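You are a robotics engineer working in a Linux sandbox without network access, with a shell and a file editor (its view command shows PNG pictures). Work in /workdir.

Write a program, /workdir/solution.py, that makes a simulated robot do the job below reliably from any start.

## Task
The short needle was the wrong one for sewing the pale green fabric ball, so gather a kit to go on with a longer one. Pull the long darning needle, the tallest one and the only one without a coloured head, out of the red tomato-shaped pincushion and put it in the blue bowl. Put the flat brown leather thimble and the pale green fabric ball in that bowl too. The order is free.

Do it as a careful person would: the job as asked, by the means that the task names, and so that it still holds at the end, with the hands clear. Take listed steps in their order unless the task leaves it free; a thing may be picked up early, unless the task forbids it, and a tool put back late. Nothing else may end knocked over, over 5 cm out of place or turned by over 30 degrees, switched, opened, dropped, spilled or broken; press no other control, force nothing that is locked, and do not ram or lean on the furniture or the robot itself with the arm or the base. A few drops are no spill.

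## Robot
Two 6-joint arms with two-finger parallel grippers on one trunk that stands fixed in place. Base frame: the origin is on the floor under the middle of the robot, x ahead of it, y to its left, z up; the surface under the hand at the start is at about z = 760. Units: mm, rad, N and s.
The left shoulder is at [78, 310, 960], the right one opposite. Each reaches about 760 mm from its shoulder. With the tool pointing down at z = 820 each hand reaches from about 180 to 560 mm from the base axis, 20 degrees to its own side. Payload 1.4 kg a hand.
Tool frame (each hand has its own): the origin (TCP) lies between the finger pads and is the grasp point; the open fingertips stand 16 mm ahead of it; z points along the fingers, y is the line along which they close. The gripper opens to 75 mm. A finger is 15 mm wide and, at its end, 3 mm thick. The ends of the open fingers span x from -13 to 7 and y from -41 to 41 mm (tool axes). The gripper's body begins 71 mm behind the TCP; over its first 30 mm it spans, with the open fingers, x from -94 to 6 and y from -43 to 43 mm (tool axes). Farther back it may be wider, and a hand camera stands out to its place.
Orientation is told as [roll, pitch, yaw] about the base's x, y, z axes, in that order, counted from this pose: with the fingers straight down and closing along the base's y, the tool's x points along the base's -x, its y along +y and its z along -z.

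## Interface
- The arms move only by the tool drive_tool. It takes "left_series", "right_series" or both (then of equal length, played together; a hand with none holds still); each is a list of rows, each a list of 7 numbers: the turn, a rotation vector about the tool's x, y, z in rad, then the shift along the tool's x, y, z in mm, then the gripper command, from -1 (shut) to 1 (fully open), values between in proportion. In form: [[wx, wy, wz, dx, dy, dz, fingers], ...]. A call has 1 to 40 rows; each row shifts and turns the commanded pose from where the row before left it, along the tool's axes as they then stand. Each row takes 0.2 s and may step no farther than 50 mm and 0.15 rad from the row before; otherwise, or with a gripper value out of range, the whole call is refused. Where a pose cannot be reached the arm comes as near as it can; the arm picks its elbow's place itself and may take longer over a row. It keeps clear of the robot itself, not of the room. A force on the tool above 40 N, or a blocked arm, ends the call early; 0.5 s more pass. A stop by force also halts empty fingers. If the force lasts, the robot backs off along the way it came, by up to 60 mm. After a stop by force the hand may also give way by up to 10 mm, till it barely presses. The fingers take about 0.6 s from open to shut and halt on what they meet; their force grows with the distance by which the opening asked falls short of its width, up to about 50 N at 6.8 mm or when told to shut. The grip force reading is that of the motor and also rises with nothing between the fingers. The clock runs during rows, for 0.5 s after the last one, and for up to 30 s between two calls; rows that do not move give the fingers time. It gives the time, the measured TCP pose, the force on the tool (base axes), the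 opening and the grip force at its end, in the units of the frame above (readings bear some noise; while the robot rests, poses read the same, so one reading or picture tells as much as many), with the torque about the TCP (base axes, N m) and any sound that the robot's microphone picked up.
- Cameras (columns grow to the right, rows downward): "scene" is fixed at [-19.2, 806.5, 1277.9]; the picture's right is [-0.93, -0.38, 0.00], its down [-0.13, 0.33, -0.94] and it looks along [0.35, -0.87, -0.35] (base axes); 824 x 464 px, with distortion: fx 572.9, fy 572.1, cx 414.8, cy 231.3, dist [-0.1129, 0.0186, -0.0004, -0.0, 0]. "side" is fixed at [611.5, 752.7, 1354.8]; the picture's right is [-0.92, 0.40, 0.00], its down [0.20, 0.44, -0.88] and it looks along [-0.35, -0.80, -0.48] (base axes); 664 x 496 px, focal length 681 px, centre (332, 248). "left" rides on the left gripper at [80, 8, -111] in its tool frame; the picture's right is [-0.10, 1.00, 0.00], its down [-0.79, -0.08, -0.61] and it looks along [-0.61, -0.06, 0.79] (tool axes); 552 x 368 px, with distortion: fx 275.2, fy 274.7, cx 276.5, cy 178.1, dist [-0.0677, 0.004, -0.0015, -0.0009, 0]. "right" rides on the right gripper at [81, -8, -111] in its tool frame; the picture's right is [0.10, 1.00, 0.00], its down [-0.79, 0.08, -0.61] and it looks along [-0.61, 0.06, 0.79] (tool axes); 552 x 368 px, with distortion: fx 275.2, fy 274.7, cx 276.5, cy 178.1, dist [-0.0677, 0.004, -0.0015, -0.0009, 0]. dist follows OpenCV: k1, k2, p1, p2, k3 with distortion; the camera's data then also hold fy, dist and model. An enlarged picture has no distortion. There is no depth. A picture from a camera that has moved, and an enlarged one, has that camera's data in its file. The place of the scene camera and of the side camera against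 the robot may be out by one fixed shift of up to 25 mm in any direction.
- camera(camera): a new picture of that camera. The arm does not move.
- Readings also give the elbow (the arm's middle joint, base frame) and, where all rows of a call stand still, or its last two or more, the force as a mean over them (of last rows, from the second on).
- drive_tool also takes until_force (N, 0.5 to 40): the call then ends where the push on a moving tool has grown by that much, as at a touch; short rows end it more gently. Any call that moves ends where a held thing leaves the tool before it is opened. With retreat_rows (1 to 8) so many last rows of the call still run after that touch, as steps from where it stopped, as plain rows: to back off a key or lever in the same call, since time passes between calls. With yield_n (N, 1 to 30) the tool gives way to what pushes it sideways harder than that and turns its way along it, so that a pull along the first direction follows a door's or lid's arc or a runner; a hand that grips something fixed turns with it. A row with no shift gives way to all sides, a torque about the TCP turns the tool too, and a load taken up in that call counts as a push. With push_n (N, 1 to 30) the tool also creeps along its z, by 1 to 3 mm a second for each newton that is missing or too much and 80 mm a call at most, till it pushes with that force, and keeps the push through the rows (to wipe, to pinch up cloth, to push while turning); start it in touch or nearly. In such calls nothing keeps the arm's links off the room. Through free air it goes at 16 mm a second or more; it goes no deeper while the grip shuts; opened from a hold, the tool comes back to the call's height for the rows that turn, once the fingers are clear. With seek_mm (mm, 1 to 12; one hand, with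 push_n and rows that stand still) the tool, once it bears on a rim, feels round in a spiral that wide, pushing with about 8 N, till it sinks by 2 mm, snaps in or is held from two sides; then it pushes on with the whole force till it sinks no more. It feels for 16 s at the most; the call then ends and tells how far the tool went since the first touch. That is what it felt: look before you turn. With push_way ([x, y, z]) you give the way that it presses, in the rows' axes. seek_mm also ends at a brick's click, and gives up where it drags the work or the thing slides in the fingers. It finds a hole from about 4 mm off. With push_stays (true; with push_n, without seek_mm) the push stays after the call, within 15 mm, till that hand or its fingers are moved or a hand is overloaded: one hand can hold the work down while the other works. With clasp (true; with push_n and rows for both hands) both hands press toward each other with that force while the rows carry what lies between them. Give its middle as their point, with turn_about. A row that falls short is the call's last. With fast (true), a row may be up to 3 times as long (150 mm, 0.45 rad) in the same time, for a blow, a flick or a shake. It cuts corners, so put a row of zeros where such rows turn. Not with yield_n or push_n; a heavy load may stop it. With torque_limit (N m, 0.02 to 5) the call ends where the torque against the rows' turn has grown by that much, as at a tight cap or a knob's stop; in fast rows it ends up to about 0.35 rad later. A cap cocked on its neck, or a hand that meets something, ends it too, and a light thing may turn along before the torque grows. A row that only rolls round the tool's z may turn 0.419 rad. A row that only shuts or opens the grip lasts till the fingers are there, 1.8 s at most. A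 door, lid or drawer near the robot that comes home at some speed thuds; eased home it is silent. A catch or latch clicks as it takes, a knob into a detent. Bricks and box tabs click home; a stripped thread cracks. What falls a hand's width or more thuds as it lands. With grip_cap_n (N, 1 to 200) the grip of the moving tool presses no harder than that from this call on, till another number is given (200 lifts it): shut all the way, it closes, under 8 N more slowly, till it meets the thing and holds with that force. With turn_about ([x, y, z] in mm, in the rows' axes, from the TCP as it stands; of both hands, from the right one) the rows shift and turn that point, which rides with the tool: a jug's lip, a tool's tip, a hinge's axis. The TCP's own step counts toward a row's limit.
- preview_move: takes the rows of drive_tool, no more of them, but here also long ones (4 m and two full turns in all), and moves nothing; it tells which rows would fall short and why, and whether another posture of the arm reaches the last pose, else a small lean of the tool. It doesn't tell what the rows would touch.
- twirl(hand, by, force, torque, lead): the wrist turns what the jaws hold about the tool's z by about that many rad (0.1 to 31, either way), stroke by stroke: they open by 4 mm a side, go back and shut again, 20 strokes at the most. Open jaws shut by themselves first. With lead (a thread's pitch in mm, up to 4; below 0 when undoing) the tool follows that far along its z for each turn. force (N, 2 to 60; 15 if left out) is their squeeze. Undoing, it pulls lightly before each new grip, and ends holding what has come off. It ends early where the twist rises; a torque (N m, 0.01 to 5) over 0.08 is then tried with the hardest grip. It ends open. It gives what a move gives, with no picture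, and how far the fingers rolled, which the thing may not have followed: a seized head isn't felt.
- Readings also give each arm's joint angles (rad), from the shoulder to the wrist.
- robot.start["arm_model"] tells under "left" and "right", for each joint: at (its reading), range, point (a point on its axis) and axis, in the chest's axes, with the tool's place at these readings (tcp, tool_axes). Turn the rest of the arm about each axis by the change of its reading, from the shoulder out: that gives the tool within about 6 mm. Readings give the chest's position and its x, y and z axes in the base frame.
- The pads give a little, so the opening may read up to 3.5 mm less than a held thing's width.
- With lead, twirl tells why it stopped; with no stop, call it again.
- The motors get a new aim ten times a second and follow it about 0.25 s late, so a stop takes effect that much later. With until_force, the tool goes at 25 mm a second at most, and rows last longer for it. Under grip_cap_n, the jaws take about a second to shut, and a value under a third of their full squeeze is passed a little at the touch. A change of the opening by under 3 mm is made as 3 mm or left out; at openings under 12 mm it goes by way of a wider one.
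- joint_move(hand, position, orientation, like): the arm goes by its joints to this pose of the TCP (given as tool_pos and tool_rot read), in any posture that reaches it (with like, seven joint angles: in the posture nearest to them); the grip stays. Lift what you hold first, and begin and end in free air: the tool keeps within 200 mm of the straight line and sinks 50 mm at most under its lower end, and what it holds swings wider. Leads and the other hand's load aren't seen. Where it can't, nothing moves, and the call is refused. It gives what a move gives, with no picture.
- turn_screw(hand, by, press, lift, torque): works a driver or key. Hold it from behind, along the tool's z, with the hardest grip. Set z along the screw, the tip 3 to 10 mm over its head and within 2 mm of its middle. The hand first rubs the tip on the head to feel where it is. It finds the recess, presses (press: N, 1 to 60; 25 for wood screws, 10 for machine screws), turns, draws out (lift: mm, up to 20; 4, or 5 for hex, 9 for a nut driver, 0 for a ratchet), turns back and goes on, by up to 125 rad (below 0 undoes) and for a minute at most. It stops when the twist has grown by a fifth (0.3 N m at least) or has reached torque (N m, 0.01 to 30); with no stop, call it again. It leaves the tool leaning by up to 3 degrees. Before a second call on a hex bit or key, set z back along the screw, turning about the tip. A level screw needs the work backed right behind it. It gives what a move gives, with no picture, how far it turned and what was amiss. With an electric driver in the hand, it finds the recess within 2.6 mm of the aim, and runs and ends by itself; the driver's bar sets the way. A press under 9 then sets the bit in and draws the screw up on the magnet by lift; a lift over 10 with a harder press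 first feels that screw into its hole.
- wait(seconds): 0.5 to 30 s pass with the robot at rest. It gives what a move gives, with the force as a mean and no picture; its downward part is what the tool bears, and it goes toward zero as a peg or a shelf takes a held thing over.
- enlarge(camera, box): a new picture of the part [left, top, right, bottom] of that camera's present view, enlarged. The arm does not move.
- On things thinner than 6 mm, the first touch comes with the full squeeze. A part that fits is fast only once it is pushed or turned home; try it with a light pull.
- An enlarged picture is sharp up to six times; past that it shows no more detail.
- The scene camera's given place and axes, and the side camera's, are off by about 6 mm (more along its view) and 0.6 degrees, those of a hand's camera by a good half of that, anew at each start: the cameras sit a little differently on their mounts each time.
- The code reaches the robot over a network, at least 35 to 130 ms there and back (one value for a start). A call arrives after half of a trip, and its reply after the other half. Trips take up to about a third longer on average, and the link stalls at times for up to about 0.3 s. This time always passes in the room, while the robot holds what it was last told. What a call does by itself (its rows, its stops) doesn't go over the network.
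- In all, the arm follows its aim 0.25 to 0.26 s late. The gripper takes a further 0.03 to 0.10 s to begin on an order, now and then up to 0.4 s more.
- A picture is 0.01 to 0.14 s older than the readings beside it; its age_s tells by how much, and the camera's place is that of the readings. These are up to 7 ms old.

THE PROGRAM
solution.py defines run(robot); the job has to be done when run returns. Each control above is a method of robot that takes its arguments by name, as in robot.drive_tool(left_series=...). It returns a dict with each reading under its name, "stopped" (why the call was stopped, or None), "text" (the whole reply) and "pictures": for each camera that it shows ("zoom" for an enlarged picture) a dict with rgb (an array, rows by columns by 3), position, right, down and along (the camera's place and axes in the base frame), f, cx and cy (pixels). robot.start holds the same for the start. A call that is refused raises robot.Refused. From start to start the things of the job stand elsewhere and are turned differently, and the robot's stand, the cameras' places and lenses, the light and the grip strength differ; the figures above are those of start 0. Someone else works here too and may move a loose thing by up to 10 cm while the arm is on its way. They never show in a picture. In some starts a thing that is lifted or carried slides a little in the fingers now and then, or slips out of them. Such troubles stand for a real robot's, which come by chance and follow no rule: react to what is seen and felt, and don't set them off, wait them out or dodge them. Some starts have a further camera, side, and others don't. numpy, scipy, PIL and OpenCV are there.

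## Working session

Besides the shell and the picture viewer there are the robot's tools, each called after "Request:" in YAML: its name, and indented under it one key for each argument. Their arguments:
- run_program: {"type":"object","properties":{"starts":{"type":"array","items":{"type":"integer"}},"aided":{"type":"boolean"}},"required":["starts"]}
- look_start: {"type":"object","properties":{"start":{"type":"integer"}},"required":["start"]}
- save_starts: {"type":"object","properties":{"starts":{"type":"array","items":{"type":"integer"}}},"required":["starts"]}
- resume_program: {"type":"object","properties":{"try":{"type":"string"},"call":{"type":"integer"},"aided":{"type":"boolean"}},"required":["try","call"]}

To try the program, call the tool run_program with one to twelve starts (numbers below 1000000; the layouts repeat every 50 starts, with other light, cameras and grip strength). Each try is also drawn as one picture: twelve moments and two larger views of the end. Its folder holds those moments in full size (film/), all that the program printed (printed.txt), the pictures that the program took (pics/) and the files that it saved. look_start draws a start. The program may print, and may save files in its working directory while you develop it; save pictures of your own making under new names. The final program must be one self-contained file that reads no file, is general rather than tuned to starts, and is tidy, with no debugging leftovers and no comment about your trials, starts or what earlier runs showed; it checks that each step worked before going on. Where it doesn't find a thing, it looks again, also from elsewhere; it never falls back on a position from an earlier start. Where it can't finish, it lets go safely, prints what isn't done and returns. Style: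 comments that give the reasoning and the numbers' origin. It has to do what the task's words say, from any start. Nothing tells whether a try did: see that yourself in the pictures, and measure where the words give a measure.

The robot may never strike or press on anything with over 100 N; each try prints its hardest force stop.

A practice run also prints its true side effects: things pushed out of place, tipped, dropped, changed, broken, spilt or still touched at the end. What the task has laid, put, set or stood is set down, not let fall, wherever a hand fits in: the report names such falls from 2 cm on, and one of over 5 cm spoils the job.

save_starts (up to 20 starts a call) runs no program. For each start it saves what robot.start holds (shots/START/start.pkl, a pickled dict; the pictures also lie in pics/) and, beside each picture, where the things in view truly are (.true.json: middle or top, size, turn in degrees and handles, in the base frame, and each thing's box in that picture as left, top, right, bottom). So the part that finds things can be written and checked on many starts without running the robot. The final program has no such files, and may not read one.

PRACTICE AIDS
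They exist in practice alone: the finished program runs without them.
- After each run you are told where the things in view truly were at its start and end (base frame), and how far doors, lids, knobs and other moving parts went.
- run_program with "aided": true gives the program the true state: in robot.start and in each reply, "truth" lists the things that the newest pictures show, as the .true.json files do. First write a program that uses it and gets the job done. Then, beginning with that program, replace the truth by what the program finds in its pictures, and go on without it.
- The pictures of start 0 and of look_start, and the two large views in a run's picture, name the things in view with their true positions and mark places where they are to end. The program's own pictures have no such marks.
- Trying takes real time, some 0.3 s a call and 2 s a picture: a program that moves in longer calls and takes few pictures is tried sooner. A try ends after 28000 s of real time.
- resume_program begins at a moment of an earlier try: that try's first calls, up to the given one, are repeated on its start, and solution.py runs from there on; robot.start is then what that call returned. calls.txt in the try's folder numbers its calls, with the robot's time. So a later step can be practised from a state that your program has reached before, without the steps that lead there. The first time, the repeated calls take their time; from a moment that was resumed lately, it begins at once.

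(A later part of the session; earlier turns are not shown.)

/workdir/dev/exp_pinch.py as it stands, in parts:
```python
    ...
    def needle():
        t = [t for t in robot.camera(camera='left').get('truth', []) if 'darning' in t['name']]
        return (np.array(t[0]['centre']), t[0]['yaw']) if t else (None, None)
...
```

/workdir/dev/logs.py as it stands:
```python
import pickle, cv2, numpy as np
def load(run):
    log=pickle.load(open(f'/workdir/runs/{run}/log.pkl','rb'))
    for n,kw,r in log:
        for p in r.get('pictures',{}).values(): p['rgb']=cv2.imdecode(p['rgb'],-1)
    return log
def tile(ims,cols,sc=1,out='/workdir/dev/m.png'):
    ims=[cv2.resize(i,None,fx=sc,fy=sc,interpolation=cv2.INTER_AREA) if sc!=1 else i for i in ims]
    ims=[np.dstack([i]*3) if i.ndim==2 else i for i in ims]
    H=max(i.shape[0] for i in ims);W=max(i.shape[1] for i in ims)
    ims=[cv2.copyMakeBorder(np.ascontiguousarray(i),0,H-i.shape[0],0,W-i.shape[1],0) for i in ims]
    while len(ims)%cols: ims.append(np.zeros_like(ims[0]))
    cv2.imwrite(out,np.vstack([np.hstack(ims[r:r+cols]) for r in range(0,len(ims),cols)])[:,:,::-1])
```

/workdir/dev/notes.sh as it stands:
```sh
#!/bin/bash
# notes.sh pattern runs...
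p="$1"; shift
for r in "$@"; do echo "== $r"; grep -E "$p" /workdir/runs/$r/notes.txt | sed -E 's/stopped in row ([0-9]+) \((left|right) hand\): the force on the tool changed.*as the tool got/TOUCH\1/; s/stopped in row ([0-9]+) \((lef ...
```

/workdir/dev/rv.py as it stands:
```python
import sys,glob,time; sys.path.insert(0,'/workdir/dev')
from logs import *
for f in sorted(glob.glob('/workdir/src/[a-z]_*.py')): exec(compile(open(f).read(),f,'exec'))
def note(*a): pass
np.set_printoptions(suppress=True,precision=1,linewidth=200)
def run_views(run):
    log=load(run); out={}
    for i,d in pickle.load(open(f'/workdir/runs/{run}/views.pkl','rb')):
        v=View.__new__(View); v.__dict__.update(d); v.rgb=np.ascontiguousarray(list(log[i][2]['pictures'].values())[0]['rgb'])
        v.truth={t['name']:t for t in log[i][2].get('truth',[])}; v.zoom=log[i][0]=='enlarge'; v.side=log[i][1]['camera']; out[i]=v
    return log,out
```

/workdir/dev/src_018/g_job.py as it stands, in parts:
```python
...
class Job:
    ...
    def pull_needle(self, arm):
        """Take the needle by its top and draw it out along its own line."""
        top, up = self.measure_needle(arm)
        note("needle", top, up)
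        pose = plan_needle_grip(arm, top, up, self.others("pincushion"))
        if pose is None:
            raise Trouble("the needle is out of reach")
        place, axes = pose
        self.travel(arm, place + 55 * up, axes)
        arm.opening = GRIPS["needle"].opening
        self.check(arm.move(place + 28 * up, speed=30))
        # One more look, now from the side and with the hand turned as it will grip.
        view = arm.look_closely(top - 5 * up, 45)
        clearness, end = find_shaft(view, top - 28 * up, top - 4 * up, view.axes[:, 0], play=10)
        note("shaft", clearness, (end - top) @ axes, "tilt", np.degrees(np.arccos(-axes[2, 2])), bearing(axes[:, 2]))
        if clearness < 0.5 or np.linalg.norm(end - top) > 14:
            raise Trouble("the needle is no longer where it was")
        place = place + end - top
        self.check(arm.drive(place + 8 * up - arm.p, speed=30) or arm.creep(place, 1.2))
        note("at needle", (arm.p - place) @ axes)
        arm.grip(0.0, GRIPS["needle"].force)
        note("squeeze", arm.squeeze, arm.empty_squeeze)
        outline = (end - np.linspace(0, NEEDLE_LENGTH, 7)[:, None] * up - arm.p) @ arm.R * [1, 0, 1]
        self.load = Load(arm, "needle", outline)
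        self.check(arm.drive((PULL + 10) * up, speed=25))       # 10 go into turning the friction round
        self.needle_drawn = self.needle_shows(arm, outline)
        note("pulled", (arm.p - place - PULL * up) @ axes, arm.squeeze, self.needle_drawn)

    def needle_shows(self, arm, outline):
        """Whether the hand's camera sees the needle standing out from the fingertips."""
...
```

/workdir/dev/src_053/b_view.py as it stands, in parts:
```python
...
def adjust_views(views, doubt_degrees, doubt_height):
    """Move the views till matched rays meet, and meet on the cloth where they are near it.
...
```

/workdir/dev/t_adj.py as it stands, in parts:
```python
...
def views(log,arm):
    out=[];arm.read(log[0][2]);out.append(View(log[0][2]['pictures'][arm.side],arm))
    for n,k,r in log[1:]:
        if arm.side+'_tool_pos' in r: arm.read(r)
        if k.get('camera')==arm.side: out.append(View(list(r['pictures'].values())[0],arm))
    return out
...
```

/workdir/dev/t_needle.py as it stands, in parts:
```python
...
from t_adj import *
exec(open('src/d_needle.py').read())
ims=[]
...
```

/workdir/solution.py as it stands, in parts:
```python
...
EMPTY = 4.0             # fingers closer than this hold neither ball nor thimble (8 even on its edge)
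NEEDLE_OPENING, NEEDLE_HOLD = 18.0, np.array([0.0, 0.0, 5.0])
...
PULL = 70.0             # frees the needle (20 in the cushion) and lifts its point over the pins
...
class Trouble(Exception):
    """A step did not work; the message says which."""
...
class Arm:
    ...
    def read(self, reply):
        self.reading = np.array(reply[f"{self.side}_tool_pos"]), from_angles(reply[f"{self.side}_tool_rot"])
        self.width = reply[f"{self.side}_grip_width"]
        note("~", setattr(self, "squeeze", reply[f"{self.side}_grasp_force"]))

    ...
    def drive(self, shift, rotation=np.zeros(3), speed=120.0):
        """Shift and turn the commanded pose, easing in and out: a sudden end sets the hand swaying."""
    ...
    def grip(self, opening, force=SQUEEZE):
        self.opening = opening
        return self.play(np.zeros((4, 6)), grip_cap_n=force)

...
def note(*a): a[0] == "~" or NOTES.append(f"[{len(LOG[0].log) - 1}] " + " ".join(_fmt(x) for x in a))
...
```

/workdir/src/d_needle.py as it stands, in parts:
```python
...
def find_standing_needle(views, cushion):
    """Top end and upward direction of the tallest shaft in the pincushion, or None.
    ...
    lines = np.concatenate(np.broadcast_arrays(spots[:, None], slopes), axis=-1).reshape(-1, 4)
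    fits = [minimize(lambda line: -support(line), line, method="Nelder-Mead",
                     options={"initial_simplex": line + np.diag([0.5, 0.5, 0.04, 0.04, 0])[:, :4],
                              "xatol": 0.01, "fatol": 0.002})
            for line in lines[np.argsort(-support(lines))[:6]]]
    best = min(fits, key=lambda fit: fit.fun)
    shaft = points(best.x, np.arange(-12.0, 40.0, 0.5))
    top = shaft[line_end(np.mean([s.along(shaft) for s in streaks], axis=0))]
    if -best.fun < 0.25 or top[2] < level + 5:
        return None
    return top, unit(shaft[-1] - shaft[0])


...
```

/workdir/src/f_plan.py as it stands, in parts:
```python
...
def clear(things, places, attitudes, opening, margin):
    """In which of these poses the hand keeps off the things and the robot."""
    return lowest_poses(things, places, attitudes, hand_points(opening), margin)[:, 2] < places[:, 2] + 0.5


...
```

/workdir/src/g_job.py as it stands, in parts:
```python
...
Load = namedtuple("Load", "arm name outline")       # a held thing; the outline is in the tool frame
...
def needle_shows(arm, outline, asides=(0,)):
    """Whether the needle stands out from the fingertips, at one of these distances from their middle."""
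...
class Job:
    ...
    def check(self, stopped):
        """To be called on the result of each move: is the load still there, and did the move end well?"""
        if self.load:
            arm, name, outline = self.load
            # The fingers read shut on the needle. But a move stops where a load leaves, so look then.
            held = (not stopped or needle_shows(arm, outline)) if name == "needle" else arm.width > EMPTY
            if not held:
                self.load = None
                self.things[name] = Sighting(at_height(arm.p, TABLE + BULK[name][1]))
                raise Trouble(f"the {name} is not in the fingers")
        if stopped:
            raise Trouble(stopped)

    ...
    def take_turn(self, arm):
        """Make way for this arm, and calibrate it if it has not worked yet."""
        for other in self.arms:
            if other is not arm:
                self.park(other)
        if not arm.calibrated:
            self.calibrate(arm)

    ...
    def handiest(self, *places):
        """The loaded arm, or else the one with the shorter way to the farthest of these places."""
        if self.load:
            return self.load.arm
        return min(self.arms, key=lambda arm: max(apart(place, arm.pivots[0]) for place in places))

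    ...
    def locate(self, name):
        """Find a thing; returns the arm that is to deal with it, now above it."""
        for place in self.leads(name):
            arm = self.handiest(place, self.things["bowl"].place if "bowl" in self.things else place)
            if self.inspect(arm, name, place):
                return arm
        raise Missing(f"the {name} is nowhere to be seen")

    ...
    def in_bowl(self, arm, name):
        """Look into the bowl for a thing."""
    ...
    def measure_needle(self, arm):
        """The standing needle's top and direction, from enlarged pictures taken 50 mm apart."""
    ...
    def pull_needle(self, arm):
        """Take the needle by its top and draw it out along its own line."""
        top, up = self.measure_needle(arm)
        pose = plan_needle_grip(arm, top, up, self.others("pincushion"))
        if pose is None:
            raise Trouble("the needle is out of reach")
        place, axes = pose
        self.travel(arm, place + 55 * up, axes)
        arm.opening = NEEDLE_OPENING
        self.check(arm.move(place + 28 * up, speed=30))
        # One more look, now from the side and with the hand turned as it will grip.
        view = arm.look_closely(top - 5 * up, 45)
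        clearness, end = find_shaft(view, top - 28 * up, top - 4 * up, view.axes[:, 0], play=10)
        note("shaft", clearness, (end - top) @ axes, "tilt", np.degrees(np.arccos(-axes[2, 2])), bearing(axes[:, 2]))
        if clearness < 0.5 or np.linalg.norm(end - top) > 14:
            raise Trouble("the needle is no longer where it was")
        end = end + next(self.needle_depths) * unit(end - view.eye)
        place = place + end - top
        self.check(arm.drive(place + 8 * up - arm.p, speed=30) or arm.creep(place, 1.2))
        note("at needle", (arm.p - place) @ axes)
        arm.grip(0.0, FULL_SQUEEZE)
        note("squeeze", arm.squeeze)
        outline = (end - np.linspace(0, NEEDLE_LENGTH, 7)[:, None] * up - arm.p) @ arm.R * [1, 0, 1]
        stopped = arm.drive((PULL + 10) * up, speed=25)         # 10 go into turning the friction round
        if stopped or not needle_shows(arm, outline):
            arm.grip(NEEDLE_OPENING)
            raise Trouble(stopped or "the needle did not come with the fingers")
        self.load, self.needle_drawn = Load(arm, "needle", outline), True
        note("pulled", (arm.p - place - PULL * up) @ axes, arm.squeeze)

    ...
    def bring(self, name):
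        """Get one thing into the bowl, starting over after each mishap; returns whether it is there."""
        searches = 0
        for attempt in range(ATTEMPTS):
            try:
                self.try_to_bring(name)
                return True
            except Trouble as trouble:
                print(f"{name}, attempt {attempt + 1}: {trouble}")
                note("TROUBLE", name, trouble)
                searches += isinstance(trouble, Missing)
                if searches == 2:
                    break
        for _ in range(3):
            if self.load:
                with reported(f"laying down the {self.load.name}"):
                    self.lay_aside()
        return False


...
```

```bash
cd /workdir && python3 - <<'E'
import re
p='src/g_job.py'; s=open(p).read()
s=s.replace('''            # The fingers read shut on the needle. But a move stops where a load leaves, so look then.
            held = (not stopped or needle_shows(arm, outline)) if name == "needle" else arm.width > EMPTY
''','''            held = arm.width > EMPTY
            if name == "needle":    # the fingers read shut on it; but a move stops where a load leaves
                held = "left the tool" not in (stopped or "") or needle_shows(arm, outline)
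''')
s=s.replace('''        stopped = arm.drive((PULL + 10) * up, speed=25)         # 10 go into turning the friction round
        if stopped or not needle_shows(arm, outline):
            arm.grip(NEEDLE_OPENING)
            raise Trouble(stopped or "the needle did not come with the fingers")
        self.load, self.needle_drawn = Load(arm, "needle", outline), True
''','''        self.load = Load(arm, "needle", outline)
        self.check(arm.drive((PULL + 10) * up, speed=25))       # 10 go into turning the friction round
        # Against the quilt's pattern a held needle may not show. So even fingers that look
        # empty open only down in the bowl, and the look into that decides on another pull.
        self.needle_drawn = needle_shows(arm, outline)
''')
s=s.replace('''                if searches == 2:
                    break
''','''                if searches == 2:
                    break
                if attempt == 2 and not self.load:      # a calibration gone wrong would spoil them all
                    for arm in self.arms:
                        arm.calibrated = False
''')
open(p,'w').write(s)
p='src/d_needle.py'; s=open(p).read()
s=s.replace('''    if -best.fun < 0.25 or''','''    note("standing", -best.fun, np.degrees(np.arctan(np.hypot(*best.x[2:]))), top - cushion)
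    if -best.fun < 0.25 or''')
open(p,'w').write(s)
E
cat > dev/exp_none.py <<'E'

def _run(robot):
    job = Job(robot); job.take_turn(job.arms[0])
    if "bowl" not in job.things: job.locate("bowl")
    note("EXP empty", job.in_bowl(job.handiest(job.things["bowl"].place), "needle"))
    note("EXP brought", job.bring("needle"))
    for k in range(2):
        arm = job.locate("pincushion"); lift = arm.lift
        try: job.measure_needle(arm)
        except Trouble as t: note("EXP", t)
        arm.lift = lift
E
dev/build.sh dev; cat dev/exp_none.py >> solution.py; cp -r src dev/src_055
```

```text
1633 solution.py
```

Request:
run_program:
  starts: [318,1,6,9,14,23,27,32,38,41]

```text
start 318: the program ran to its end; ended at 108 s after 79 calls; force stops 0; side effects: none; picture: runs/055_start318/film.png
truly, at the start (base frame, mm): long darning needle middle [483.0, 219.0, 811.0], turned -124.0 degrees; scrap bowl middle [327.0, 133.0, 782.0], turned -2.0 degrees; leather thimble middle [430.0, -155.0, 766.0], turned -93.0 degrees; fabric ball middle [330.0, -80.0, 775.0], turned -90.0 degrees; pot of finished beads middle [580.0, 515.0, 790.0], turned 10.0 degrees; sewing box lid middle [642.0, -231.0, 813.0], turned to -0.0 degrees (shut 0.0, open 93.0); finished fabric bead middle [580.0, 486.0, 777.0], turned -90.0 degrees; finished fabric bead middle [580.0, 515.0, 777.0], turned -90.0 degrees; finished fabric bead middle [580.0, 543.0, 777.0], turned -90.0 degrees; pincushion middle [470.0, 200.0, 782.0], turned 90.0 degrees; sewing box middle [642.0, -231.0, 785.0], turned -91.0 degrees; finished fabric bead middle [605.0, 501.0, 777.0], turned -90.0 degrees; finished fabric bead middle [605.0, 529.0, 777.0], turned -90.0 degrees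; bail of the pot of finished beads middle [630.0, 524.0, 822.0], turned to -0.0 degrees (shut 0.0, open 165.0); stray fabric scrap middle [634.0, 41.0, 766.0], its own corners [[628.0, 55.0, 766.0], [627.0, 33.0, 766.0], [639.0, 32.0, 766.0], [640.0, 43.0, 766.0]], 100% lying open
truly, at the end (base frame, mm): scrap bowl middle [327.0, 133.0, 782.0], turned -2.0 degrees; leather thimble middle [430.0, -155.0, 766.0], turned -93.0 degrees; fabric ball middle [330.0, -80.0, 775.0], turned -90.0 degrees; glass-headed pin middle [451.0, 191.0, 804.0], turned 38.0 degrees; glass-headed pin middle [466.0, 180.0, 802.0], turned 89.0 degrees; glass-headed pin middle [444.0, 209.0, 802.0], turned -14.0 degrees; glass-headed pin middle [482.0, 190.0, 804.0], turned 141.0 degrees; glass-headed pin middle [458.0, 222.0, 804.0], turned -65.0 degrees; glass-headed pin middle [490.0, 208.0, 802.0], turned -168.0 degrees; pincushion middle [467.0, 203.0, 782.0], turned 98.0 degrees; stray fabric scrap middle [634.0, 41.0, 766.0], its own corners [[628.0, 55.0, 766.0], [627.0, 33.0, 766.0], [639.0, 32.0, 766.0], [640.0, 43.0, 766.0]], 100% lying open; frosted craft mat middle [685.0, 150.0, 765.0], turned -90.0 degrees; stray fabric scrap middle [710.0, 126.0, 766.0], its own corners [[699.0, 131.0, 766.0], [696.0, 125.0, 766.0], [728.0, 120.0, 766.0], [717.0, 129.0, 766.0]], 100% lying open; thread spool middle [757.0, 169.0, 791.0], turned 134.0 degrees; stray fabric scrap middle [733.0, 59.0, 766.0], its own corners [[727.0, 60.0, 766.0], [732.0, 54.0, 766.0], [739.0, 57.0, 767.0], [736.0, 67.0, 766.0]], 100% lying open; fabric scrap middle [699.0, -16.0, 766.0], its own corners [[690.0, -11.0, 766.0], [687.0, -21.0, 766.0], [710.0, -22.0, 766.0], [710.0, -11.0, 766.0]], 100% lying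 open
truly, parts that move: sewing box lid turns from 0 (shut) to 93 (open) degrees: -0 at the start, -0 to -0 on the way, -0 at the end; bail of the pot of finished beads turns from 0 (shut) to 165 (open) degrees: -0 at the start, -0 to -0 on the way, -0 at the end; top drawer of the notions chest slides from 0 (shut) to 140 (open) mm: 0 at the start, 0 to 0 on the way, 0 at the end; second drawer of the notions chest slides from 0 (shut) to 140 (open) mm: 0 at the start, 0 to 0 on the way, 0 at the end; lid of the recipe box turns from 0 (shut) to 110 (open) degrees: -0 at the start, -0 to -0 on the way, -0 at the end; third drawer of the notions chest slides from 0 (shut) to 140 (open) mm: 0 at the start, 0 to 0 on the way, 0 at the end

start 1: the program ran to its end; ended at 110 s after 78 calls; force stops 0; side effects: none; picture: runs/055_start1/film.png
truly, at the start (base frame, mm): scrap bowl middle [432.0, 76.0, 782.0], turned -63.0 degrees; leather thimble middle [422.0, -135.0, 766.0], turned 132.0 degrees; fabric ball middle [430.0, -80.0, 775.0], turned -90.0 degrees
truly, at the end (base frame, mm): long darning needle middle [435.0, 75.0, 767.0], turned -141.0 degrees; scrap bowl middle [432.0, 76.0, 782.0], turned -63.0 degrees; leather thimble middle [422.0, -135.0, 766.0], turned 132.0 degrees; fabric ball middle [430.0, -80.0, 775.0], turned -90.0 degrees; glass-headed pin middle [549.0, 195.0, 804.0], turned 34.0 degrees; glass-headed pin middle [564.0, 183.0, 802.0], turned 85.0 degrees; glass-headed pin middle [544.0, 213.0, 802.0], turned -18.0 degrees; glass-headed pin middle [581.0, 192.0, 804.0], turned 137.0 degrees; glass-headed pin middle [559.0, 225.0, 804.0], turned -69.0 degrees; glass-headed pin middle [589.0, 210.0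, 802.0], turned -172.0 degrees; pincushion middle [566.0, 206.0, 782.0], turned 94.0 degrees; stray fabric scrap middle [734.0, 41.0, 766.0], its own corners [[728.0, 55.0, 766.0], [727.0, 33.0, 766.0], [739.0, 32.0, 766.0], [740.0, 43.0, 766.0]], 100% lying open; frosted craft mat middle [785.0, 150.0, 765.0], turned -90.0 degrees; stray fabric scrap middle [810.0, 126.0, 766.0], its own corners [[799.0, 131.0, 766.0], [796.0, 125.0, 766.0], [828.0, 120.0, 766.0], [817.0, 129.0, 766.0]], 100% lying open; fabric scrap middle [780.0, -26.0, 766.0], its own corners [[777.0, -21.0, 766.0], [775.0, -31.0, 766.0], [782.0, -34.0, 766.0], [785.0, -20.0, 767.0]], 100% lying open; thread spool middle [857.0, 169.0, 791.0], turned 134.0 degrees
truly, parts that move: bail of the pot of finished beads turns from 0 (shut) to 165 (open) degrees: -0 at the start, -0 to -0 on the way, -0 at the end

start 6: the program ran to its end; ended at 111 s after 78 calls; force stops 0; side effects: none; picture: runs/055_start6/film.png
truly, at the start (base frame, mm): scrap bowl middle [321.0, 62.0, 782.0], turned 65.0 degrees; leather thimble middle [494.0, -127.0, 766.0], turned -56.0 degrees; fabric ball middle [380.0, -80.0, 775.0], turned -90.0 degrees; sewing box lid middle [692.0, -231.0, 813.0], turned to -0.0 degrees (shut 0.0, open 93.0); pincushion middle [520.0, 200.0, 782.0], turned 90.0 degrees; finished fabric bead middle [605.0, 529.0, 777.0], turned -90.0 degrees
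truly, at the end (base frame, mm): scrap bowl middle [321.0, 62.0, 782.0], turned 65.0 degrees; leather thimble middle [494.0, -127.0, 766.0], turned -56.0 degrees; fabric ball middle [380.0, -80.0, 775.0], turned -90.0 degrees; glass-headed pin middle [500.0, 192.0, 804.0], turned 33.0 degrees; glass-headed pin middle [515.0, 180.0, 802.0], turned 85.0 degrees; glass-headed pin middle [495.0, 211.0, 802.0], turned -18.0 degrees; glass-headed pin middle [532.0, 189.0, 804.0], turned 136.0 degrees; glass-headed pin middle [510.0, 223.0, 804.0], turned -70.0 degrees; glass-headed pin middle [540.0, 206.0, 802.0], turned -173.0 degrees; pincushion middle [517.0, 203.0, 782.0], turned 93.0 degrees; stray fabric scrap middle [684.0, 41.0, 766.0], its own corners [[678.0, 55.0, 766.0], [677.0, 33.0, 766.0], [689.0, 32.0, 766.0], [690.0, 43.0, 766.0]], 100% lying open; frosted craft mat middle [735.0, 150.0, 765.0], turned -90.0 degrees; stray fabric scrap middle [760.0, 126.0, 766.0], its own corners [[749.0, 131.0, 766.0], [746.0, 125.0, 766.0], [778.0, 120.0, 766.0], [767.0, 129.0, 766.0]], 100% lying open; fabric scrap middle [730.0, -26.0, 766.0], its own corners [[727.0, -21.0, 766.0], [725.0, -31.0, 766.0], [732.0, -34.0, 766.0], [735.0, -20.0, 767.0]], 100% lying open; thread spool middle [807.0, 169.0, 791.0], turned 134.0 degrees; stray fabric scrap middle [783.0, 59.0, 766.0], its own corners [[777.0, 60.0, 766.0], [782.0, 54.0, 766.0], [789.0, 57.0, 767.0], [786.0, 67.0, 766.0]], 100% lying open
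truly, parts that move: sewing box lid turns from 0 (shut) to 93 (open) degrees: -0 at the start, -0 to -0 on the way, -0 at the end; bail of the pot of finished beads turns from 0 (shut) to 165 (open) degrees: -0 at the start, -0 to -0 on the way, -0 at the end

start 9: the program ran to its end; ended at 124 s after 88 calls; force stops 0; side effects: none; picture: runs/055_start9/film.png
truly, at the start (base frame, mm): scrap bowl middle [367.0, 63.0, 782.0], turned 70.0 degrees; leather thimble middle [445.0, -80.0, 766.0], turned 73.0 degrees; fabric ball middle [380.0, -80.0, 775.0], turned -90.0 degrees; pincushion middle [520.0, 200.0, 782.0], turned 90.0 degrees
truly, at the end (base frame, mm): long darning needle middle [371.0, 65.0, 767.0], turned -150.0 degrees; scrap bowl middle [367.0, 63.0, 782.0], turned 70.0 degrees; leather thimble middle [445.0, -80.0, 766.0], turned 73.0 degrees; fabric ball middle [380.0, -80.0, 775.0], turned -90.0 degrees; glass-headed pin middle [500.0, 194.0, 804.0], turned 39.0 degrees; glass-headed pin middle [516.0, 184.0, 802.0], turned 90.0 degrees; glass-headed pin middle [493.0, 212.0, 802.0], turned -13.0 degrees; glass-headed pin middle [532.0, 195.0, 804.0], turned 142.0 degrees; glass-headed pin middle [507.0, 226.0, 804.0], turned -64.0 degrees; glass-headed pin middle [539.0, 212.0, 802.0], turned -167.0 degrees; pincushion middle [516.0, 207.0, 782.0], turned 99.0 degrees; stray fabric scrap middle [684.0, 41.0, 766.0], its own corners [[678.0, 55.0, 766.0], [677.0, 33.0, 766.0], [689.0, 32.0, 766.0], [690.0, 43.0, 766.0]], 100% lying open; frosted craft mat middle [735.0, 150.0, 765.0], turned -90.0 degrees; stray fabric scrap middle [760.0, 126.0, 766.0], its own corners [[749.0, 131.0, 766.0], [746.0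, 125.0, 766.0], [778.0, 120.0, 766.0], [767.0, 130.0, 766.0]], 100% lying open; fabric scrap middle [752.0, 13.0, 766.0], its own corners [[749.0, 20.0, 766.0], [748.0, 8.0, 766.0], [758.0, 10.0, 766.0], [758.0, 10.0, 766.0]], 100% lying open; fabric scrap middle [730.0, -26.0, 766.0], its own corners [[727.0, -21.0, 766.0], [725.0, -31.0, 766.0], [732.0, -34.0, 766.0], [735.0, -20.0, 767.0]], 100% lying open
truly, parts that move: bail of the pot of finished beads turns from 0 (shut) to 165 (open) degrees: -0 at the start, -0 to -0 on the way, -0 at the end

start 14: the program ran to its end; ended at 149 s after 102 calls; force stops 0; side effects: none; picture: runs/055_start14/film.png
truly, at the start (base frame, mm): scrap bowl middle [334.0, -21.0, 782.0], turned 178.0 degrees; leather thimble middle [495.0, -249.0, 766.0], turned 113.0 degrees; fabric ball middle [380.0, -180.0, 775.0], turned -90.0 degrees; pot of finished beads middle [630.0, 415.0, 790.0], turned 10.0 degrees; finished fabric bead middle [630.0, 415.0, 777.0], turned -90.0 degrees; finished fabric bead middle [630.0, 443.0, 777.0], turned -90.0 degrees; finished fabric bead middle [630.0, 386.0, 777.0], turned -90.0 degrees; finished fabric bead middle [655.0, 429.0, 777.0], turned -90.0 degrees; finished fabric bead middle [655.0, 400.0, 777.0], turned -90.0 degrees; bail of the pot of finished beads middle [680.0, 424.0, 822.0], turned to -0.0 degrees (shut 0.0, open 165.0); sewing box lid middle [691.0, -331.0, 813.0], turned to -0.0 degrees (shut 0.0, open 93.0); pincushion middle [520.0, 100.0, 782.0], turned 90.0 degrees
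truly, at the end (base frame, mm): long darning needle middle [340.0, -21.0, 767.0], turned -145.0 degrees; scrap bowl middle [334.0, -21.0, 782.0], turned 178.0 degrees; leather thimble middle [495.0, -249.0, 766.0], turned 113.0 degrees; fabric ball middle [380.0, -180.0, 775.0], turned -90.0 degrees; glass-headed pin middle [499.0, 94.0, 804.0], turned 34.0 degrees; glass-headed pin middle [514.0, 82.0, 802.0], turned 85.0 degrees; glass-headed pin middle [494.0, 112.0, 802.0], turned -17.0 degrees; glass-headed pin middle [531.0, 91.0, 804.0], turned 137.0 degrees; glass-headed pin middle [509.0, 124.0, 804.0], turned -69.0 degrees; glass-headed pin middle [539.0, 108.0, 802.0], turned -172.0 degrees; pincushion middle [516.0, 105.0, 782.0], turned 94.0 degrees; stray fabric scrap middle [684.0, -59.0, 766.0], its own corners [[678.0, -45.0, 766.0], [677.0, -67.0, 766.0], [689.0, -68.0, 766.0], [690.0, -57.0, 766.0]], 100% lying open; frosted craft mat middle [735.0, 50.0, 765.0], turned -90.0 degrees; stray fabric scrap middle [760.0, 26.0, 766.0], its own corners [[749.0, 31.0, 766.0], [746.0, 25.0, 766.0], [778.0, 20.0, 766.0], [767.0, 29.0, 766.0]], 100% lying open; thread spool middle [807.0, 69.0, 791.0], turned 134.0 degrees; stray fabric scrap middle [783.0, -41.0, 766.0], its own corners [[777.0, -40.0, 766.0], [782.0, -46.0, 766.0], [789.0, -43.0, 767.0], [785.0, -33.0, 766.0]], 100% lying open
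truly, parts that move: bail of the pot of finished beads turns from 0 (shut) to 165 (open) degrees: -0 at the start, -0 to -0 on the way, -0 at the end; sewing box lid turns from 0 (shut) to 93 (open) degrees: -0 at the start, -0 to -0 on the way, -0 at the end

start 23: the program ran to its end; ended at 127 s after 90 calls; force stops 0; side effects: none; picture: runs/055_start23/film.png
truly, at the start (base frame, mm): scrap bowl middle [326.0, 58.0, 782.0], turned 145.0 degrees; leather thimble middle [410.0, -194.0, 766.0], turned 59.0 degrees; fabric ball middle [380.0, -80.0, 775.0], turned -90.0 degrees; pot of finished beads middle [630.0, 515.0, 790.0], turned 10.0 degrees; pincushion middle [520.0, 200.0, 782.0], turned 90.0 degrees; finished fabric bead middle [630.0, 515.0, 777.0], turned -90.0 degrees; finished fabric bead middle [630.0, 543.0, 777.0], turned -90.0 degrees; sewing box lid middle [692.0, -231.0, 813.0], turned to -0.0 degrees (shut 0.0, open 93.0)
truly, at the end (base frame, mm): scrap bowl middle [326.0, 58.0, 782.0], turned 145.0 degrees; leather thimble middle [410.0, -194.0, 766.0], turned 59.0 degrees; fabric ball middle [380.0, -80.0, 775.0], turned -90.0 degrees; glass-headed pin middle [499.0, 193.0, 804.0], turned 32.0 degrees; glass-headed pin middle [514.0, 181.0, 802.0], turned 84.0 degrees; glass-headed pin middle [494.0, 212.0, 802.0], turned -19.0 degrees; glass-headed pin middle [531.0, 190.0, 804.0], turned 135.0 degrees; glass-headed pin middle [510.0, 223.0, 804.0], turned -71.0 degrees; glass-headed pin middle [540.0, 207.0, 802.0], turned -174.0 degrees; pincushion middle [517.0, 204.0, 782.0], turned 92.0 degrees; stray fabric scrap middle [684.0, 41.0, 766.0], its own corners [[678.0, 55.0, 766.0], [677.0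, 33.0, 766.0], [689.0, 32.0, 766.0], [690.0, 43.0, 766.0]], 100% lying open; frosted craft mat middle [735.0, 150.0, 765.0], turned -90.0 degrees; stray fabric scrap middle [760.0, 126.0, 766.0], its own corners [[749.0, 131.0, 766.0], [746.0, 125.0, 766.0], [778.0, 120.0, 766.0], [767.0, 129.0, 766.0]], 100% lying open; thread spool middle [807.0, 169.0, 791.0], turned 134.0 degrees; stray fabric scrap middle [783.0, 59.0, 766.0], its own corners [[777.0, 60.0, 766.0], [782.0, 54.0, 766.0], [789.0, 57.0, 767.0], [786.0, 67.0, 766.0]], 100% lying open; fabric scrap middle [749.0, -16.0, 766.0], its own corners [[740.0, -11.0, 766.0], [737.0, -21.0, 766.0], [760.0, -22.0, 766.0], [760.0, -11.0, 766.0]], 100% lying open
truly, parts that move: sewing box lid turns from 0 (shut) to 93 (open) degrees: -0 at the start, -0 to -0 on the way, -0 at the end; bail of the pot of finished beads turns from 0 (shut) to 165 (open) degrees: -0 at the start, -0 to -0 on the way, -0 at the end

start 27: the program ran to its end; ended at 109 s after 79 calls; force stops 0; side effects: none; picture: runs/055_start27/film.png
truly, at the start (base frame, mm): scrap bowl middle [424.0, 50.0, 782.0], turned 26.0 degrees; leather thimble middle [433.0, -84.0, 766.0], turned -78.0 degrees; fabric ball middle [330.0, -80.0, 775.0], turned -90.0 degrees; sewing box lid middle [642.0, -231.0, 813.0], turned to -0.0 degrees (shut 0.0, open 93.0); pot of finished beads middle [580.0, 515.0, 790.0], turned 10.0 degrees; finished fabric bead middle [580.0, 486.0, 777.0], turned -90.0 degrees; finished fabric bead middle [580.0, 515.0, 777.0], turned -90.0 degrees; finished fabric bead middle [580.0, 543.0, 777.0], turned -90.0 degrees; sewing box middle [642.0, -231.0, 785.0], turned -91.0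 degrees; finished fabric bead middle [605.0, 501.0, 777.0], turned -90.0 degrees; pincushion middle [470.0, 200.0, 782.0], turned 90.0 degrees; finished fabric bead middle [605.0, 529.0, 777.0], turned -90.0 degrees; bail of the pot of finished beads middle [630.0, 524.0, 822.0], turned to -0.0 degrees (shut 0.0, open 165.0); stray fabric scrap middle [634.0, 41.0, 766.0], its own corners [[628.0, 55.0, 766.0], [627.0, 33.0, 766.0], [639.0, 32.0, 766.0], [640.0, 43.0, 766.0]], 100% lying open; fabric scrap middle [680.0, -26.0, 766.0], its own corners [[677.0, -21.0, 766.0], [675.0, -31.0, 766.0], [682.0, -34.0, 766.0], [685.0, -20.0, 767.0]], 100% lying open
truly, at the end (base frame, mm): long darning needle middle [420.0, 47.0, 767.0], turned -116.0 degrees; scrap bowl middle [424.0, 50.0, 782.0], turned 26.0 degrees; leather thimble middle [433.0, -84.0, 766.0], turned -78.0 degrees; fabric ball middle [330.0, -80.0, 775.0], turned -90.0 degrees; glass-headed pin middle [450.0, 190.0, 804.0], turned 34.0 degrees; glass-headed pin middle [465.0, 178.0, 802.0], turned 85.0 degrees; glass-headed pin middle [445.0, 209.0, 802.0], turned -17.0 degrees; glass-headed pin middle [482.0, 188.0, 804.0], turned 137.0 degrees; glass-headed pin middle [460.0, 221.0, 804.0], turned -69.0 degrees; glass-headed pin middle [490.0, 205.0, 802.0], turned -172.0 degrees; pincushion middle [467.0, 202.0, 782.0], turned 94.0 degrees; stray fabric scrap middle [634.0, 41.0, 766.0], its own corners [[628.0, 55.0, 766.0], [627.0, 33.0, 766.0], [639.0, 32.0, 766.0], [640.0, 43.0, 766.0]], 100% lying open; frosted craft mat middle [685.0, 150.0, 765.0], turned -90.0 degrees; stray fabric scrap middle [710.0, 126.0, 766.0], its own corners [[699.0, 131.0, 766.0], [696.0, 125.0, 766.0], [728.0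, 120.0, 766.0], [717.0, 129.0, 766.0]], 100% lying open; fabric scrap middle [680.0, -26.0, 766.0], its own corners [[677.0, -21.0, 766.0], [675.0, -31.0, 766.0], [682.0, -34.0, 766.0], [685.0, -20.0, 767.0]], 100% lying open; thread spool middle [757.0, 169.0, 791.0], turned 134.0 degrees
truly, parts that move: sewing box lid turns from 0 (shut) to 93 (open) degrees: -0 at the start, -0 to -0 on the way, -0 at the end; bail of the pot of finished beads turns from 0 (shut) to 165 (open) degrees: -0 at the start, -0 to -0 on the way, -0 at the end; top drawer of the notions chest slides from 0 (shut) to 140 (open) mm: 0 at the start, 0 to 0 on the way, 0 at the end; second drawer of the notions chest slides from 0 (shut) to 140 (open) mm: 0 at the start, 0 to 0 on the way, 0 at the end; lid of the recipe box turns from 0 (shut) to 110 (open) degrees: -0 at the start, -0 to -0 on the way, -0 at the end; third drawer of the notions chest slides from 0 (shut) to 140 (open) mm: 0 at the start, 0 to 0 on the way, 0 at the end

start 32: the program ran to its end; ended at 132 s after 89 calls; force stops 0; side effects: none; picture: runs/055_start32/film.png
truly, at the start (base frame, mm): scrap bowl middle [331.0, 35.0, 782.0], turned -103.0 degrees; leather thimble middle [529.0, -127.0, 766.0], turned -98.0 degrees; fabric ball middle [380.0, -80.0, 775.0], turned -90.0 degrees; finished fabric bead middle [605.0, 501.0, 777.0], turned -90.0 degrees; pot of finished beads middle [630.0, 515.0, 790.0], turned 10.0 degrees; finished fabric bead middle [630.0, 486.0, 777.0], turned -90.0 degrees; finished fabric bead middle [630.0, 515.0, 777.0], turned -90.0 degrees; pincushion middle [520.0, 200.0, 782.0], turned 90.0 degrees; finished fabric bead middle [630.0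, 543.0, 777.0], turned -90.0 degrees
truly, at the end (base frame, mm): scrap bowl middle [331.0, 35.0, 782.0], turned -103.0 degrees; leather thimble middle [529.0, -127.0, 766.0], turned -98.0 degrees; fabric ball middle [380.0, -80.0, 775.0], turned -90.0 degrees; glass-headed pin middle [498.0, 191.0, 804.0], turned 31.0 degrees; glass-headed pin middle [513.0, 178.0, 802.0], turned 82.0 degrees; glass-headed pin middle [494.0, 209.0, 802.0], turned -20.0 degrees; glass-headed pin middle [530.0, 186.0, 804.0], turned 134.0 degrees; glass-headed pin middle [510.0, 221.0, 804.0], turned -72.0 degrees; glass-headed pin middle [539.0, 203.0, 802.0], turned -175.0 degrees; pincushion middle [516.0, 201.0, 782.0], turned 91.0 degrees; stray fabric scrap middle [684.0, 41.0, 766.0], its own corners [[678.0, 55.0, 766.0], [677.0, 33.0, 766.0], [689.0, 32.0, 766.0], [690.0, 43.0, 766.0]], 100% lying open; frosted craft mat middle [735.0, 150.0, 765.0], turned -90.0 degrees; stray fabric scrap middle [760.0, 126.0, 766.0], its own corners [[749.0, 131.0, 766.0], [746.0, 125.0, 766.0], [778.0, 120.0, 766.0], [767.0, 129.0, 766.0]], 100% lying open; thread spool middle [807.0, 169.0, 791.0], turned 134.0 degrees; finished fabric bead middle [630.0, 486.0, 777.0], turned -90.0 degrees; finished fabric bead middle [605.0, 501.0, 777.0], turned -90.0 degrees
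truly, parts that move: bail of the pot of finished beads turns from 0 (shut) to 165 (open) degrees: -0 at the start, -0 to -0 on the way, -0 at the end; sewing box lid turns from 0 (shut) to 93 (open) degrees: -0 at the start, -0 to -0 on the way, -0 at the end

start 38: the program ran to its end; ended at 113 s after 79 calls; force stops 0; side effects: none; picture: runs/055_start38/film.png
truly, at the start (base frame, mm): scrap bowl middle [406.0, 39.0, 782.0], turned 146.0 degrees; leather thimble middle [493.0, -227.0, 766.0], turned 103.0 degrees; fabric ball middle [380.0, -80.0, 775.0], turned -90.0 degrees; pincushion middle [520.0, 200.0, 782.0], turned 90.0 degrees; pot of finished beads middle [630.0, 515.0, 790.0], turned 10.0 degrees; finished fabric bead middle [630.0, 515.0, 777.0], turned -90.0 degrees; finished fabric bead middle [630.0, 543.0, 777.0], turned -90.0 degrees; finished fabric bead middle [655.0, 500.0, 777.0], turned -90.0 degrees
truly, at the end (base frame, mm): long darning needle middle [405.0, 39.0, 767.0], turned -137.0 degrees; scrap bowl middle [406.0, 39.0, 782.0], turned 146.0 degrees; leather thimble middle [493.0, -227.0, 766.0], turned 103.0 degrees; fabric ball middle [380.0, -80.0, 775.0], turned -90.0 degrees; glass-headed pin middle [500.0, 192.0, 804.0], turned 34.0 degrees; glass-headed pin middle [515.0, 180.0, 802.0], turned 86.0 degrees; glass-headed pin middle [494.0, 211.0, 802.0], turned -17.0 degrees; glass-headed pin middle [532.0, 190.0, 804.0], turned 137.0 degrees; glass-headed pin middle [509.0, 223.0, 804.0], turned -69.0 degrees; glass-headed pin middle [540.0, 207.0, 802.0], turned -171.0 degrees; pincushion middle [517.0, 204.0, 782.0], turned 94.0 degrees; stray fabric scrap middle [684.0,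 41.0, 766.0], its own corners [[678.0, 55.0, 766.0], [677.0, 33.0, 766.0], [689.0, 32.0, 766.0], [690.0, 43.0, 766.0]], 100% lying open; frosted craft mat middle [735.0, 150.0, 765.0], turned -90.0 degrees; stray fabric scrap middle [760.0, 126.0, 766.0], its own corners [[749.0, 131.0, 766.0], [746.0, 125.0, 766.0], [778.0, 120.0, 766.0], [767.0, 129.0, 766.0]], 100% lying open; fabric scrap middle [752.0, 13.0, 766.0], its own corners [[749.0, 20.0, 766.0], [748.0, 8.0, 766.0], [758.0, 10.0, 766.0], [758.0, 10.0, 766.0]], 100% lying open; fabric scrap middle [730.0, -26.0, 766.0], its own corners [[727.0, -21.0, 766.0], [725.0, -31.0, 766.0], [732.0, -34.0, 766.0], [735.0, -20.0, 767.0]], 100% lying open
truly, parts that move: sewing box lid turns from 0 (shut) to 93 (open) degrees: -0 at the start, -0 to -0 on the way, -0 at the end; bail of the pot of finished beads turns from 0 (shut) to 165 (open) degrees: -0 at the start, -0 to -0 on the way, -0 at the end

start 41: the program ran to its end; ended at 141 s after 95 calls; force stops 0; side effects: none; picture: runs/055_start41/film.png
truly, at the start (base frame, mm): long darning needle middle [533.0, 119.0, 811.0], turned -124.0 degrees; scrap bowl middle [361.0, -42.0, 782.0], turned 45.0 degrees; leather thimble middle [513.0, -106.0, 766.0], turned -95.0 degrees; fabric ball middle [380.0, -180.0, 775.0], turned -90.0 degrees; finished fabric bead middle [605.0, 429.0, 777.0], turned -90.0 degrees; pot of finished beads middle [630.0, 415.0, 790.0], turned 10.0 degrees; finished fabric bead middle [630.0, 443.0, 777.0], turned -90.0 degrees; finished fabric bead middle [630.0, 415.0, 777.0], turned -90.0 degrees; pincushion middle [520.0, 100.0, 782.0], turned 90.0 degrees; finished fabric bead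 middle [630.0, 386.0, 777.0], turned -90.0 degrees; finished fabric bead middle [655.0, 429.0, 777.0], turned -90.0 degrees; finished fabric bead middle [655.0, 400.0, 777.0], turned -90.0 degrees; bail of the pot of finished beads middle [680.0, 424.0, 822.0], turned to -0.0 degrees (shut 0.0, open 165.0)
truly, at the end (base frame, mm): long darning needle middle [359.0, -38.0, 767.0], turned -130.0 degrees; scrap bowl middle [366.0, -41.0, 782.0], turned 56.0 degrees; leather thimble middle [513.0, -106.0, 766.0], turned -95.0 degrees; fabric ball middle [380.0, -180.0, 775.0], turned -90.0 degrees; glass-headed pin middle [498.0, 94.0, 804.0], turned 34.0 degrees; glass-headed pin middle [513.0, 82.0, 802.0], turned 85.0 degrees; glass-headed pin middle [493.0, 112.0, 802.0], turned -17.0 degrees; glass-headed pin middle [530.0, 91.0, 804.0], turned 137.0 degrees; glass-headed pin middle [508.0, 124.0, 804.0], turned -69.0 degrees; glass-headed pin middle [538.0, 109.0, 802.0], turned -172.0 degrees; pincushion middle [516.0, 105.0, 782.0], turned 94.0 degrees; stray fabric scrap middle [684.0, -59.0, 766.0], its own corners [[678.0, -45.0, 766.0], [677.0, -67.0, 766.0], [689.0, -68.0, 766.0], [690.0, -57.0, 766.0]], 100% lying open; frosted craft mat middle [735.0, 50.0, 765.0], turned -90.0 degrees; stray fabric scrap middle [760.0, 26.0, 766.0], its own corners [[749.0, 31.0, 766.0], [746.0, 25.0, 766.0], [778.0, 20.0, 766.0], [767.0, 29.0, 766.0]], 100% lying open; thread spool middle [807.0, 69.0, 791.0], turned 134.0 degrees; fabric scrap middle [757.0, -86.0, 766.0], its own corners [[753.0, -83.0, 766.0], [756.0, -90.0, 766.0], [762.0, -89.0, 767.0], [759.0, -84.0, 766.0]], 100% lying open
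truly, parts that move: bail of the pot of finished beads turns from 0 (shut) to 165 (open) degrees: -0 at the start, -0 to -0 on the way, -0 at the end; sewing box lid turns from 0 (shut) to 93 (open) degrees: -0 at the start, -0 to -0 on the way, -0 at the end
```

```bash
cd /workdir && dev/notes.sh 'EXP|standing|lying|in hand|TROUBLE' $(ls runs | grep 055_) | cut -c1-100
```

```text
== 055_start1
[15] EXP empty False
[27] standing 1.01 20.45 [21.3 26.6 59.5]
[37] in hand (0.86)
[48] in hand (0.01 0.33)
[54] lying needle 0.95 [431.3  75.  767.5] 39.11 5
[54] EXP brought True
[66] standing 0.87 38.57 [-33.8  -9.6  55. ]
[78] standing 0.84 39.95 [-48.9  -5.9  73.5]
== 055_start14
[25] EXP empty False
[38] standing 0.99 20.66 [23.8 27.  60. ]
[51] in hand (0.97)
[62] in hand (0.03 0.53)
[66] in hand (0.03 0.59)
[70] in hand (0.02 0.63)
[78] lying needle 0.63 [333.7 -28.3 767.5] 34.78 3
[78] EXP brought True
[90] standing 0.74 46.73 [-26.5  25.4  65.5]
[102] standing 0.72 46.39 [-21.4  20.8  59.5]
== 055_start23
[15] EXP empty False
[27] standing 1.01 20.55 [19.  25.9 58.5]
[39] in hand (0.92)
[50] in hand (0.03 0.96)
[54] in hand (0.04 0.97)
[58] in hand (0.04 0.92)
[66] lying needle 0.94 [324.8  63.1 767.5] 22.89 5
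[66] EXP brought True
[78] standing 0.72 39.38 [-19.7   7.5  50. ]
[90] standing 0.71 38.97 [-19.1   7.5  49.5]
== 055_start27
[15] EXP empty False
[27] standing 1.00 18.96 [15.3 29.7 56. ]
[37] in hand (0.91)
[48] in hand (0.02 0.23)
[55] lying needle 0.95 [423.2  60.3 767.5] 64.41 8
[55] EXP brought True
[67] standing 0.63 38.64 [-22.2  12.2  50.5]
[79] standing 0.67 38.90 [-22.2  12.8  51. ]
== 055_start318
[15] EXP empty False
[27] standing 0.99 17.78 [22.2 24.9 60.5]
[37] in hand (0.88)
[49] in hand (0.03 0.03)
[55] lying needle 0.98 [326.1 126.5 767.5] 47.91 6
[55] EXP brought True
[67] standing 0.60 37.97 [-35.1  -8.2  58. ]
[79] standing 0.63 37.84 [-34.2  -7.3  58. ]
== 055_start32
[15] EXP empty False
[27] standing 0.94 16.75 [17.5 25.1 54.5]
[37] in hand (0.89)
[49] in hand (0.04 0.90)
[53] in hand (0.04 0.89)
[57] in hand (0.04 0.91)
[65] lying needle 0.79 [331.6  46.  767.5] 58.03 5
[65] EXP brought True
[77] standing 0.67 33.51 [-18.3   9.3  49.5]
[89] standing 0.82 40.14 [-40.6  -4.1  58.5]
== 055_start38
[15] EXP empty False
[27] standing 0.98 20.42 [22.2 24.6 59.5]
[37] in hand (0.89)
[48] in hand (0.02 0.03)
[55] lying needle 0.92 [402.8  39.6 767.5] 43.71 5
[55] EXP brought True
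[67] standing 0.81 37.27 [-16.4   6.3  52. ]
[79] standing 0.77 37.20 [-14.1   5.9  51. ]
== 055_start41
[25] EXP empty False
[38] standing 0.99 17.43 [22.6 25.5 55.5]
[48] in hand (0.60)
[60] in hand (0.06 0.94)
[64] in hand (0.08 0.10)
[71] lying needle 0.87 [361.2 -35.4 767.5] 48.97 4
[71] EXP brought True
[83] standing 0.68 49.19 [-30.4  26.2  63. ]
[95] standing 0.55 25.43 [-27.4  35.7  55. ]
== 055_start6
[15] EXP empty False
[27] standing 1.00 21.02 [19.3 26.5 58.5]
[37] in hand (0.94)
[48] in hand (0.03 0.04)
[54] lying needle 0.87 [321.9  71.5 767.5] 27.85 4
[54] EXP brought True
[66] standing 0.77 37.94 [-38.   -8.5  55.5]
[78] standing 0.88 41.04 [-54.2  -1.7  75. ]
== 055_start9
[15] EXP empty False
[27] standing 1.02 20.59 [22.8 26.1 61. ]
[37] in hand (0.90)
[48] in hand (0.02 0.86)
[52] in hand (0.03 0.86)
[56] in hand (0.05 0.85)
[64] lying needle 0.87 [370.4  56.3 767.5] 29.67 5
[64] EXP brought True
[76] standing 0.65 43.02 [-13.7   8.3  48. ]
[76] EXP the pictures show no needle in the pincushion
[88] standing 0.77 50.39 [-46.1  34.   77.5]
```

```bash
cd /workdir && cat > dev/t_stand.py <<'E'
import sys,os,re; sys.path.insert(0,'/workdir/dev')
from rv import *
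import rv
out=[]
def nt(*a):
    if a[0]=='standing': out.append(a[1:])
rv.note=nt
for run in sys.argv[1:]:
    if not os.path.exists(f'runs/{run}/views.pkl'): continue
    t=open(f'runs/{run}/notes.txt').read().split('\n')
    log,V=run_views(run); ks=sorted(V); c=None
    for l in t:
        m=re.match(r'\[(\d+)\] sight pincushion \(\(\[([^\]]*)\]',l)
        if m: c=np.array(m.group(2).split(),float)
        m=re.match(r'\[(\d+)\] needle views',l)
        if m:
            vs=[V[k] for k in ks if k>int(m.group(1)) and V[k].zoom][:3]
            adjust_views(vs,2,6); out.clear(); r=find_standing_needle(vs,c)
            print(run,m.group(1),'%.2f %.0f'%out[0][:2],out[0][2],'OK' if r else 'none',flush=True)
E
R=$(ls runs | grep -E '^0(3[0-9]|4[12]|5[12])_'); echo $R | wc -w; (echo $R | tr ' ' '\n' | awk 'NR%2' | xargs python3 dev/t_stand.py > dev/st1.txt 2>&1 &  echo $R | tr ' ' '\n' | awk 'NR%2==0' | xargs python3 dev/t_stand.py > dev/st2.txt 2>&1; wait); cat dev/st1.txt dev/st2.txt | sort -k3 -n | head -30; cat dev/st[12].txt | wc -l;  cat dev/st[12].txt | awk '{print $4}' | sort -n | uniq -c
```

```text
94
051_start145 111 0.88 17 [-5.4 30.6 58.5] OK
051_start45 111 0.92 18 [-6.3 28.3 59. ] OK
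051_start195 111 0.97 18 [-8.4 28.8 59. ] OK
052_start300 13 0.98 19 [20.7 25.8 57. ] OK
052_start309 13 0.98 17 [21.9 24.7 60. ] OK
052_start310 13 0.99 19 [19.1 25.4 59. ] OK
052_start301 13 1.00 21 [21.3 24.9 59. ] OK
052_start302 13 1.00 20 [18.8 26.7 57.5] OK
052_start305 13 1.00 22 [24.  23.7 61.5] OK
052_start307 13 1.00 20 [21.2 25.6 60. ] OK
052_start308 13 1.00 21 [22.  26.  59.5] OK
052_start311 13 1.00 22 [21.  25.6 60.5] OK
052_start303 13 1.01 20 [19.5 25.5 57. ] OK
052_start304 13 1.01 20 [21.  25.9 58.5] OK
052_start306 13 1.01 21 [20.1 26.8 58. ] OK
15
      2 17
      2 18
      2 19
      4 20
      3 21
      2 22
```

```bash
cd /workdir && cat > dev/t_stand.py <<'E'
import sys,os,re; sys.path.insert(0,'/workdir/dev')
from rv import *
import rv
out=[]
def nt(*a):
    if a[0]=='standing': out.append(a[1:])
rv.note=nt
for run in sys.argv[1:]:
    if not os.path.exists(f'runs/{run}/views.pkl'): continue
    t=open(f'runs/{run}/notes.txt').read().split('\n')
    log,V=run_views(run); ks=sorted(V); Z=[k for k in ks if V[k].zoom]
    cs=[(int(m.group(1)),np.array(m.group(2).split(),float)) for m in (re.match(r'\[(\d+)\] sight pincushion \(\(\[([^\]]*)\]',l) for l in t) if m]
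    i=0
    while i+2<len(Z):
        a,b,d=Z[i:i+3]
        if [k for k in ks if a<=k<=d]==[a,b,d] and 40<np.linalg.norm(V[a].eye-V[b].eye)<60 and 40<np.linalg.norm(V[d].eye-V[b].eye)<60:
            c=[p for k,p in cs if k<a][-1]; vs=[V[a],V[b],V[d]]
            adjust_views(vs,2,6); out.clear(); r=find_standing_needle(vs,c)
            print(run,a,'%.2f %.0f'%out[0][:2],out[0][2],'OK' if r else 'none',flush=True); i+=3
        else: i+=1
E
R=$(ls runs | grep -E '^0(2[5-9]|3[0-9]|4[12]|5[12])_'); echo $R | wc -w; (echo $R | tr ' ' '\n' | awk 'NR%2' | xargs python3 dev/t_stand.py > dev/st1.txt 2>&1 &  echo $R | tr ' ' '\n' | awk 'NR%2==0' | xargs python3 dev/t_stand.py > dev/st2.txt 2>&1; wait); cat dev/st1.txt dev/st2.txt | sort -k3 -n | head -24; cat dev/st[12].txt | wc -l;  cat dev/st[12].txt | awk '{print $4}' | sort -n | uniq -c | tr '\n' ';'
```

```text
114
039_start100 16 0.44 28 [-26.3  31.7  62.5] OK
039_start112 16 0.44 38 [-31.4 -19.7  51.5] OK
039_start105 16 0.51 34 [-29.2 -17.9  53.5] OK
039_start110 16 0.59 41 [-54.2 -10.9  62. ] OK
039_start101 16 0.60 34 [-10.3  22.9  46. ] none
039_start104 16 0.65 16 [15.2 21.3 48. ] none
051_start145 114 0.88 17 [-5.4 30.6 58.5] OK
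051_start45 114 0.92 18 [-6.3 28.3 59. ] OK
039_start100 35 0.93 19 [22.8 21.9 56. ] OK
031_start59 16 0.95 21 [23.2 25.3 59.5] OK
032_start67 16 0.96 20 [25.2 23.4 59. ] OK
038_start70 16 0.96 20 [24.5 23.8 63. ] OK
027_start2 16 0.97 19 [19.  26.5 57.5] OK
038_start71 16 0.97 21 [19.6 26.7 57.5] OK
038_start74 16 0.97 21 [24.6 23.1 59.5] OK
038_start76 16 0.97 16 [20.6 22.3 58. ] OK
039_start104 35 0.97 21 [17.6 30.4 60. ] OK
051_start195 114 0.97 18 [-8.4 28.8 59. ] OK
027_start20 16 0.98 20 [26.4 23.3 62. ] OK
027_start21 16 0.98 20 [18.8 26.9 57. ] OK
039_start101 31 0.98 21 [18.9 26.3 59.5] OK
052_start300 16 0.98 19 [20.7 25.8 57. ] OK
052_start309 16 0.98 17 [21.9 24.7 60. ] OK
028_start51 16 0.99 16 [20.1 23.8 60. ] OK
73
      3 16;      3 17;      2 18;     10 19;     28 20;     16 21;      5 22;      1 23;      1 28;      2 34;      1 38;      1 41;
```

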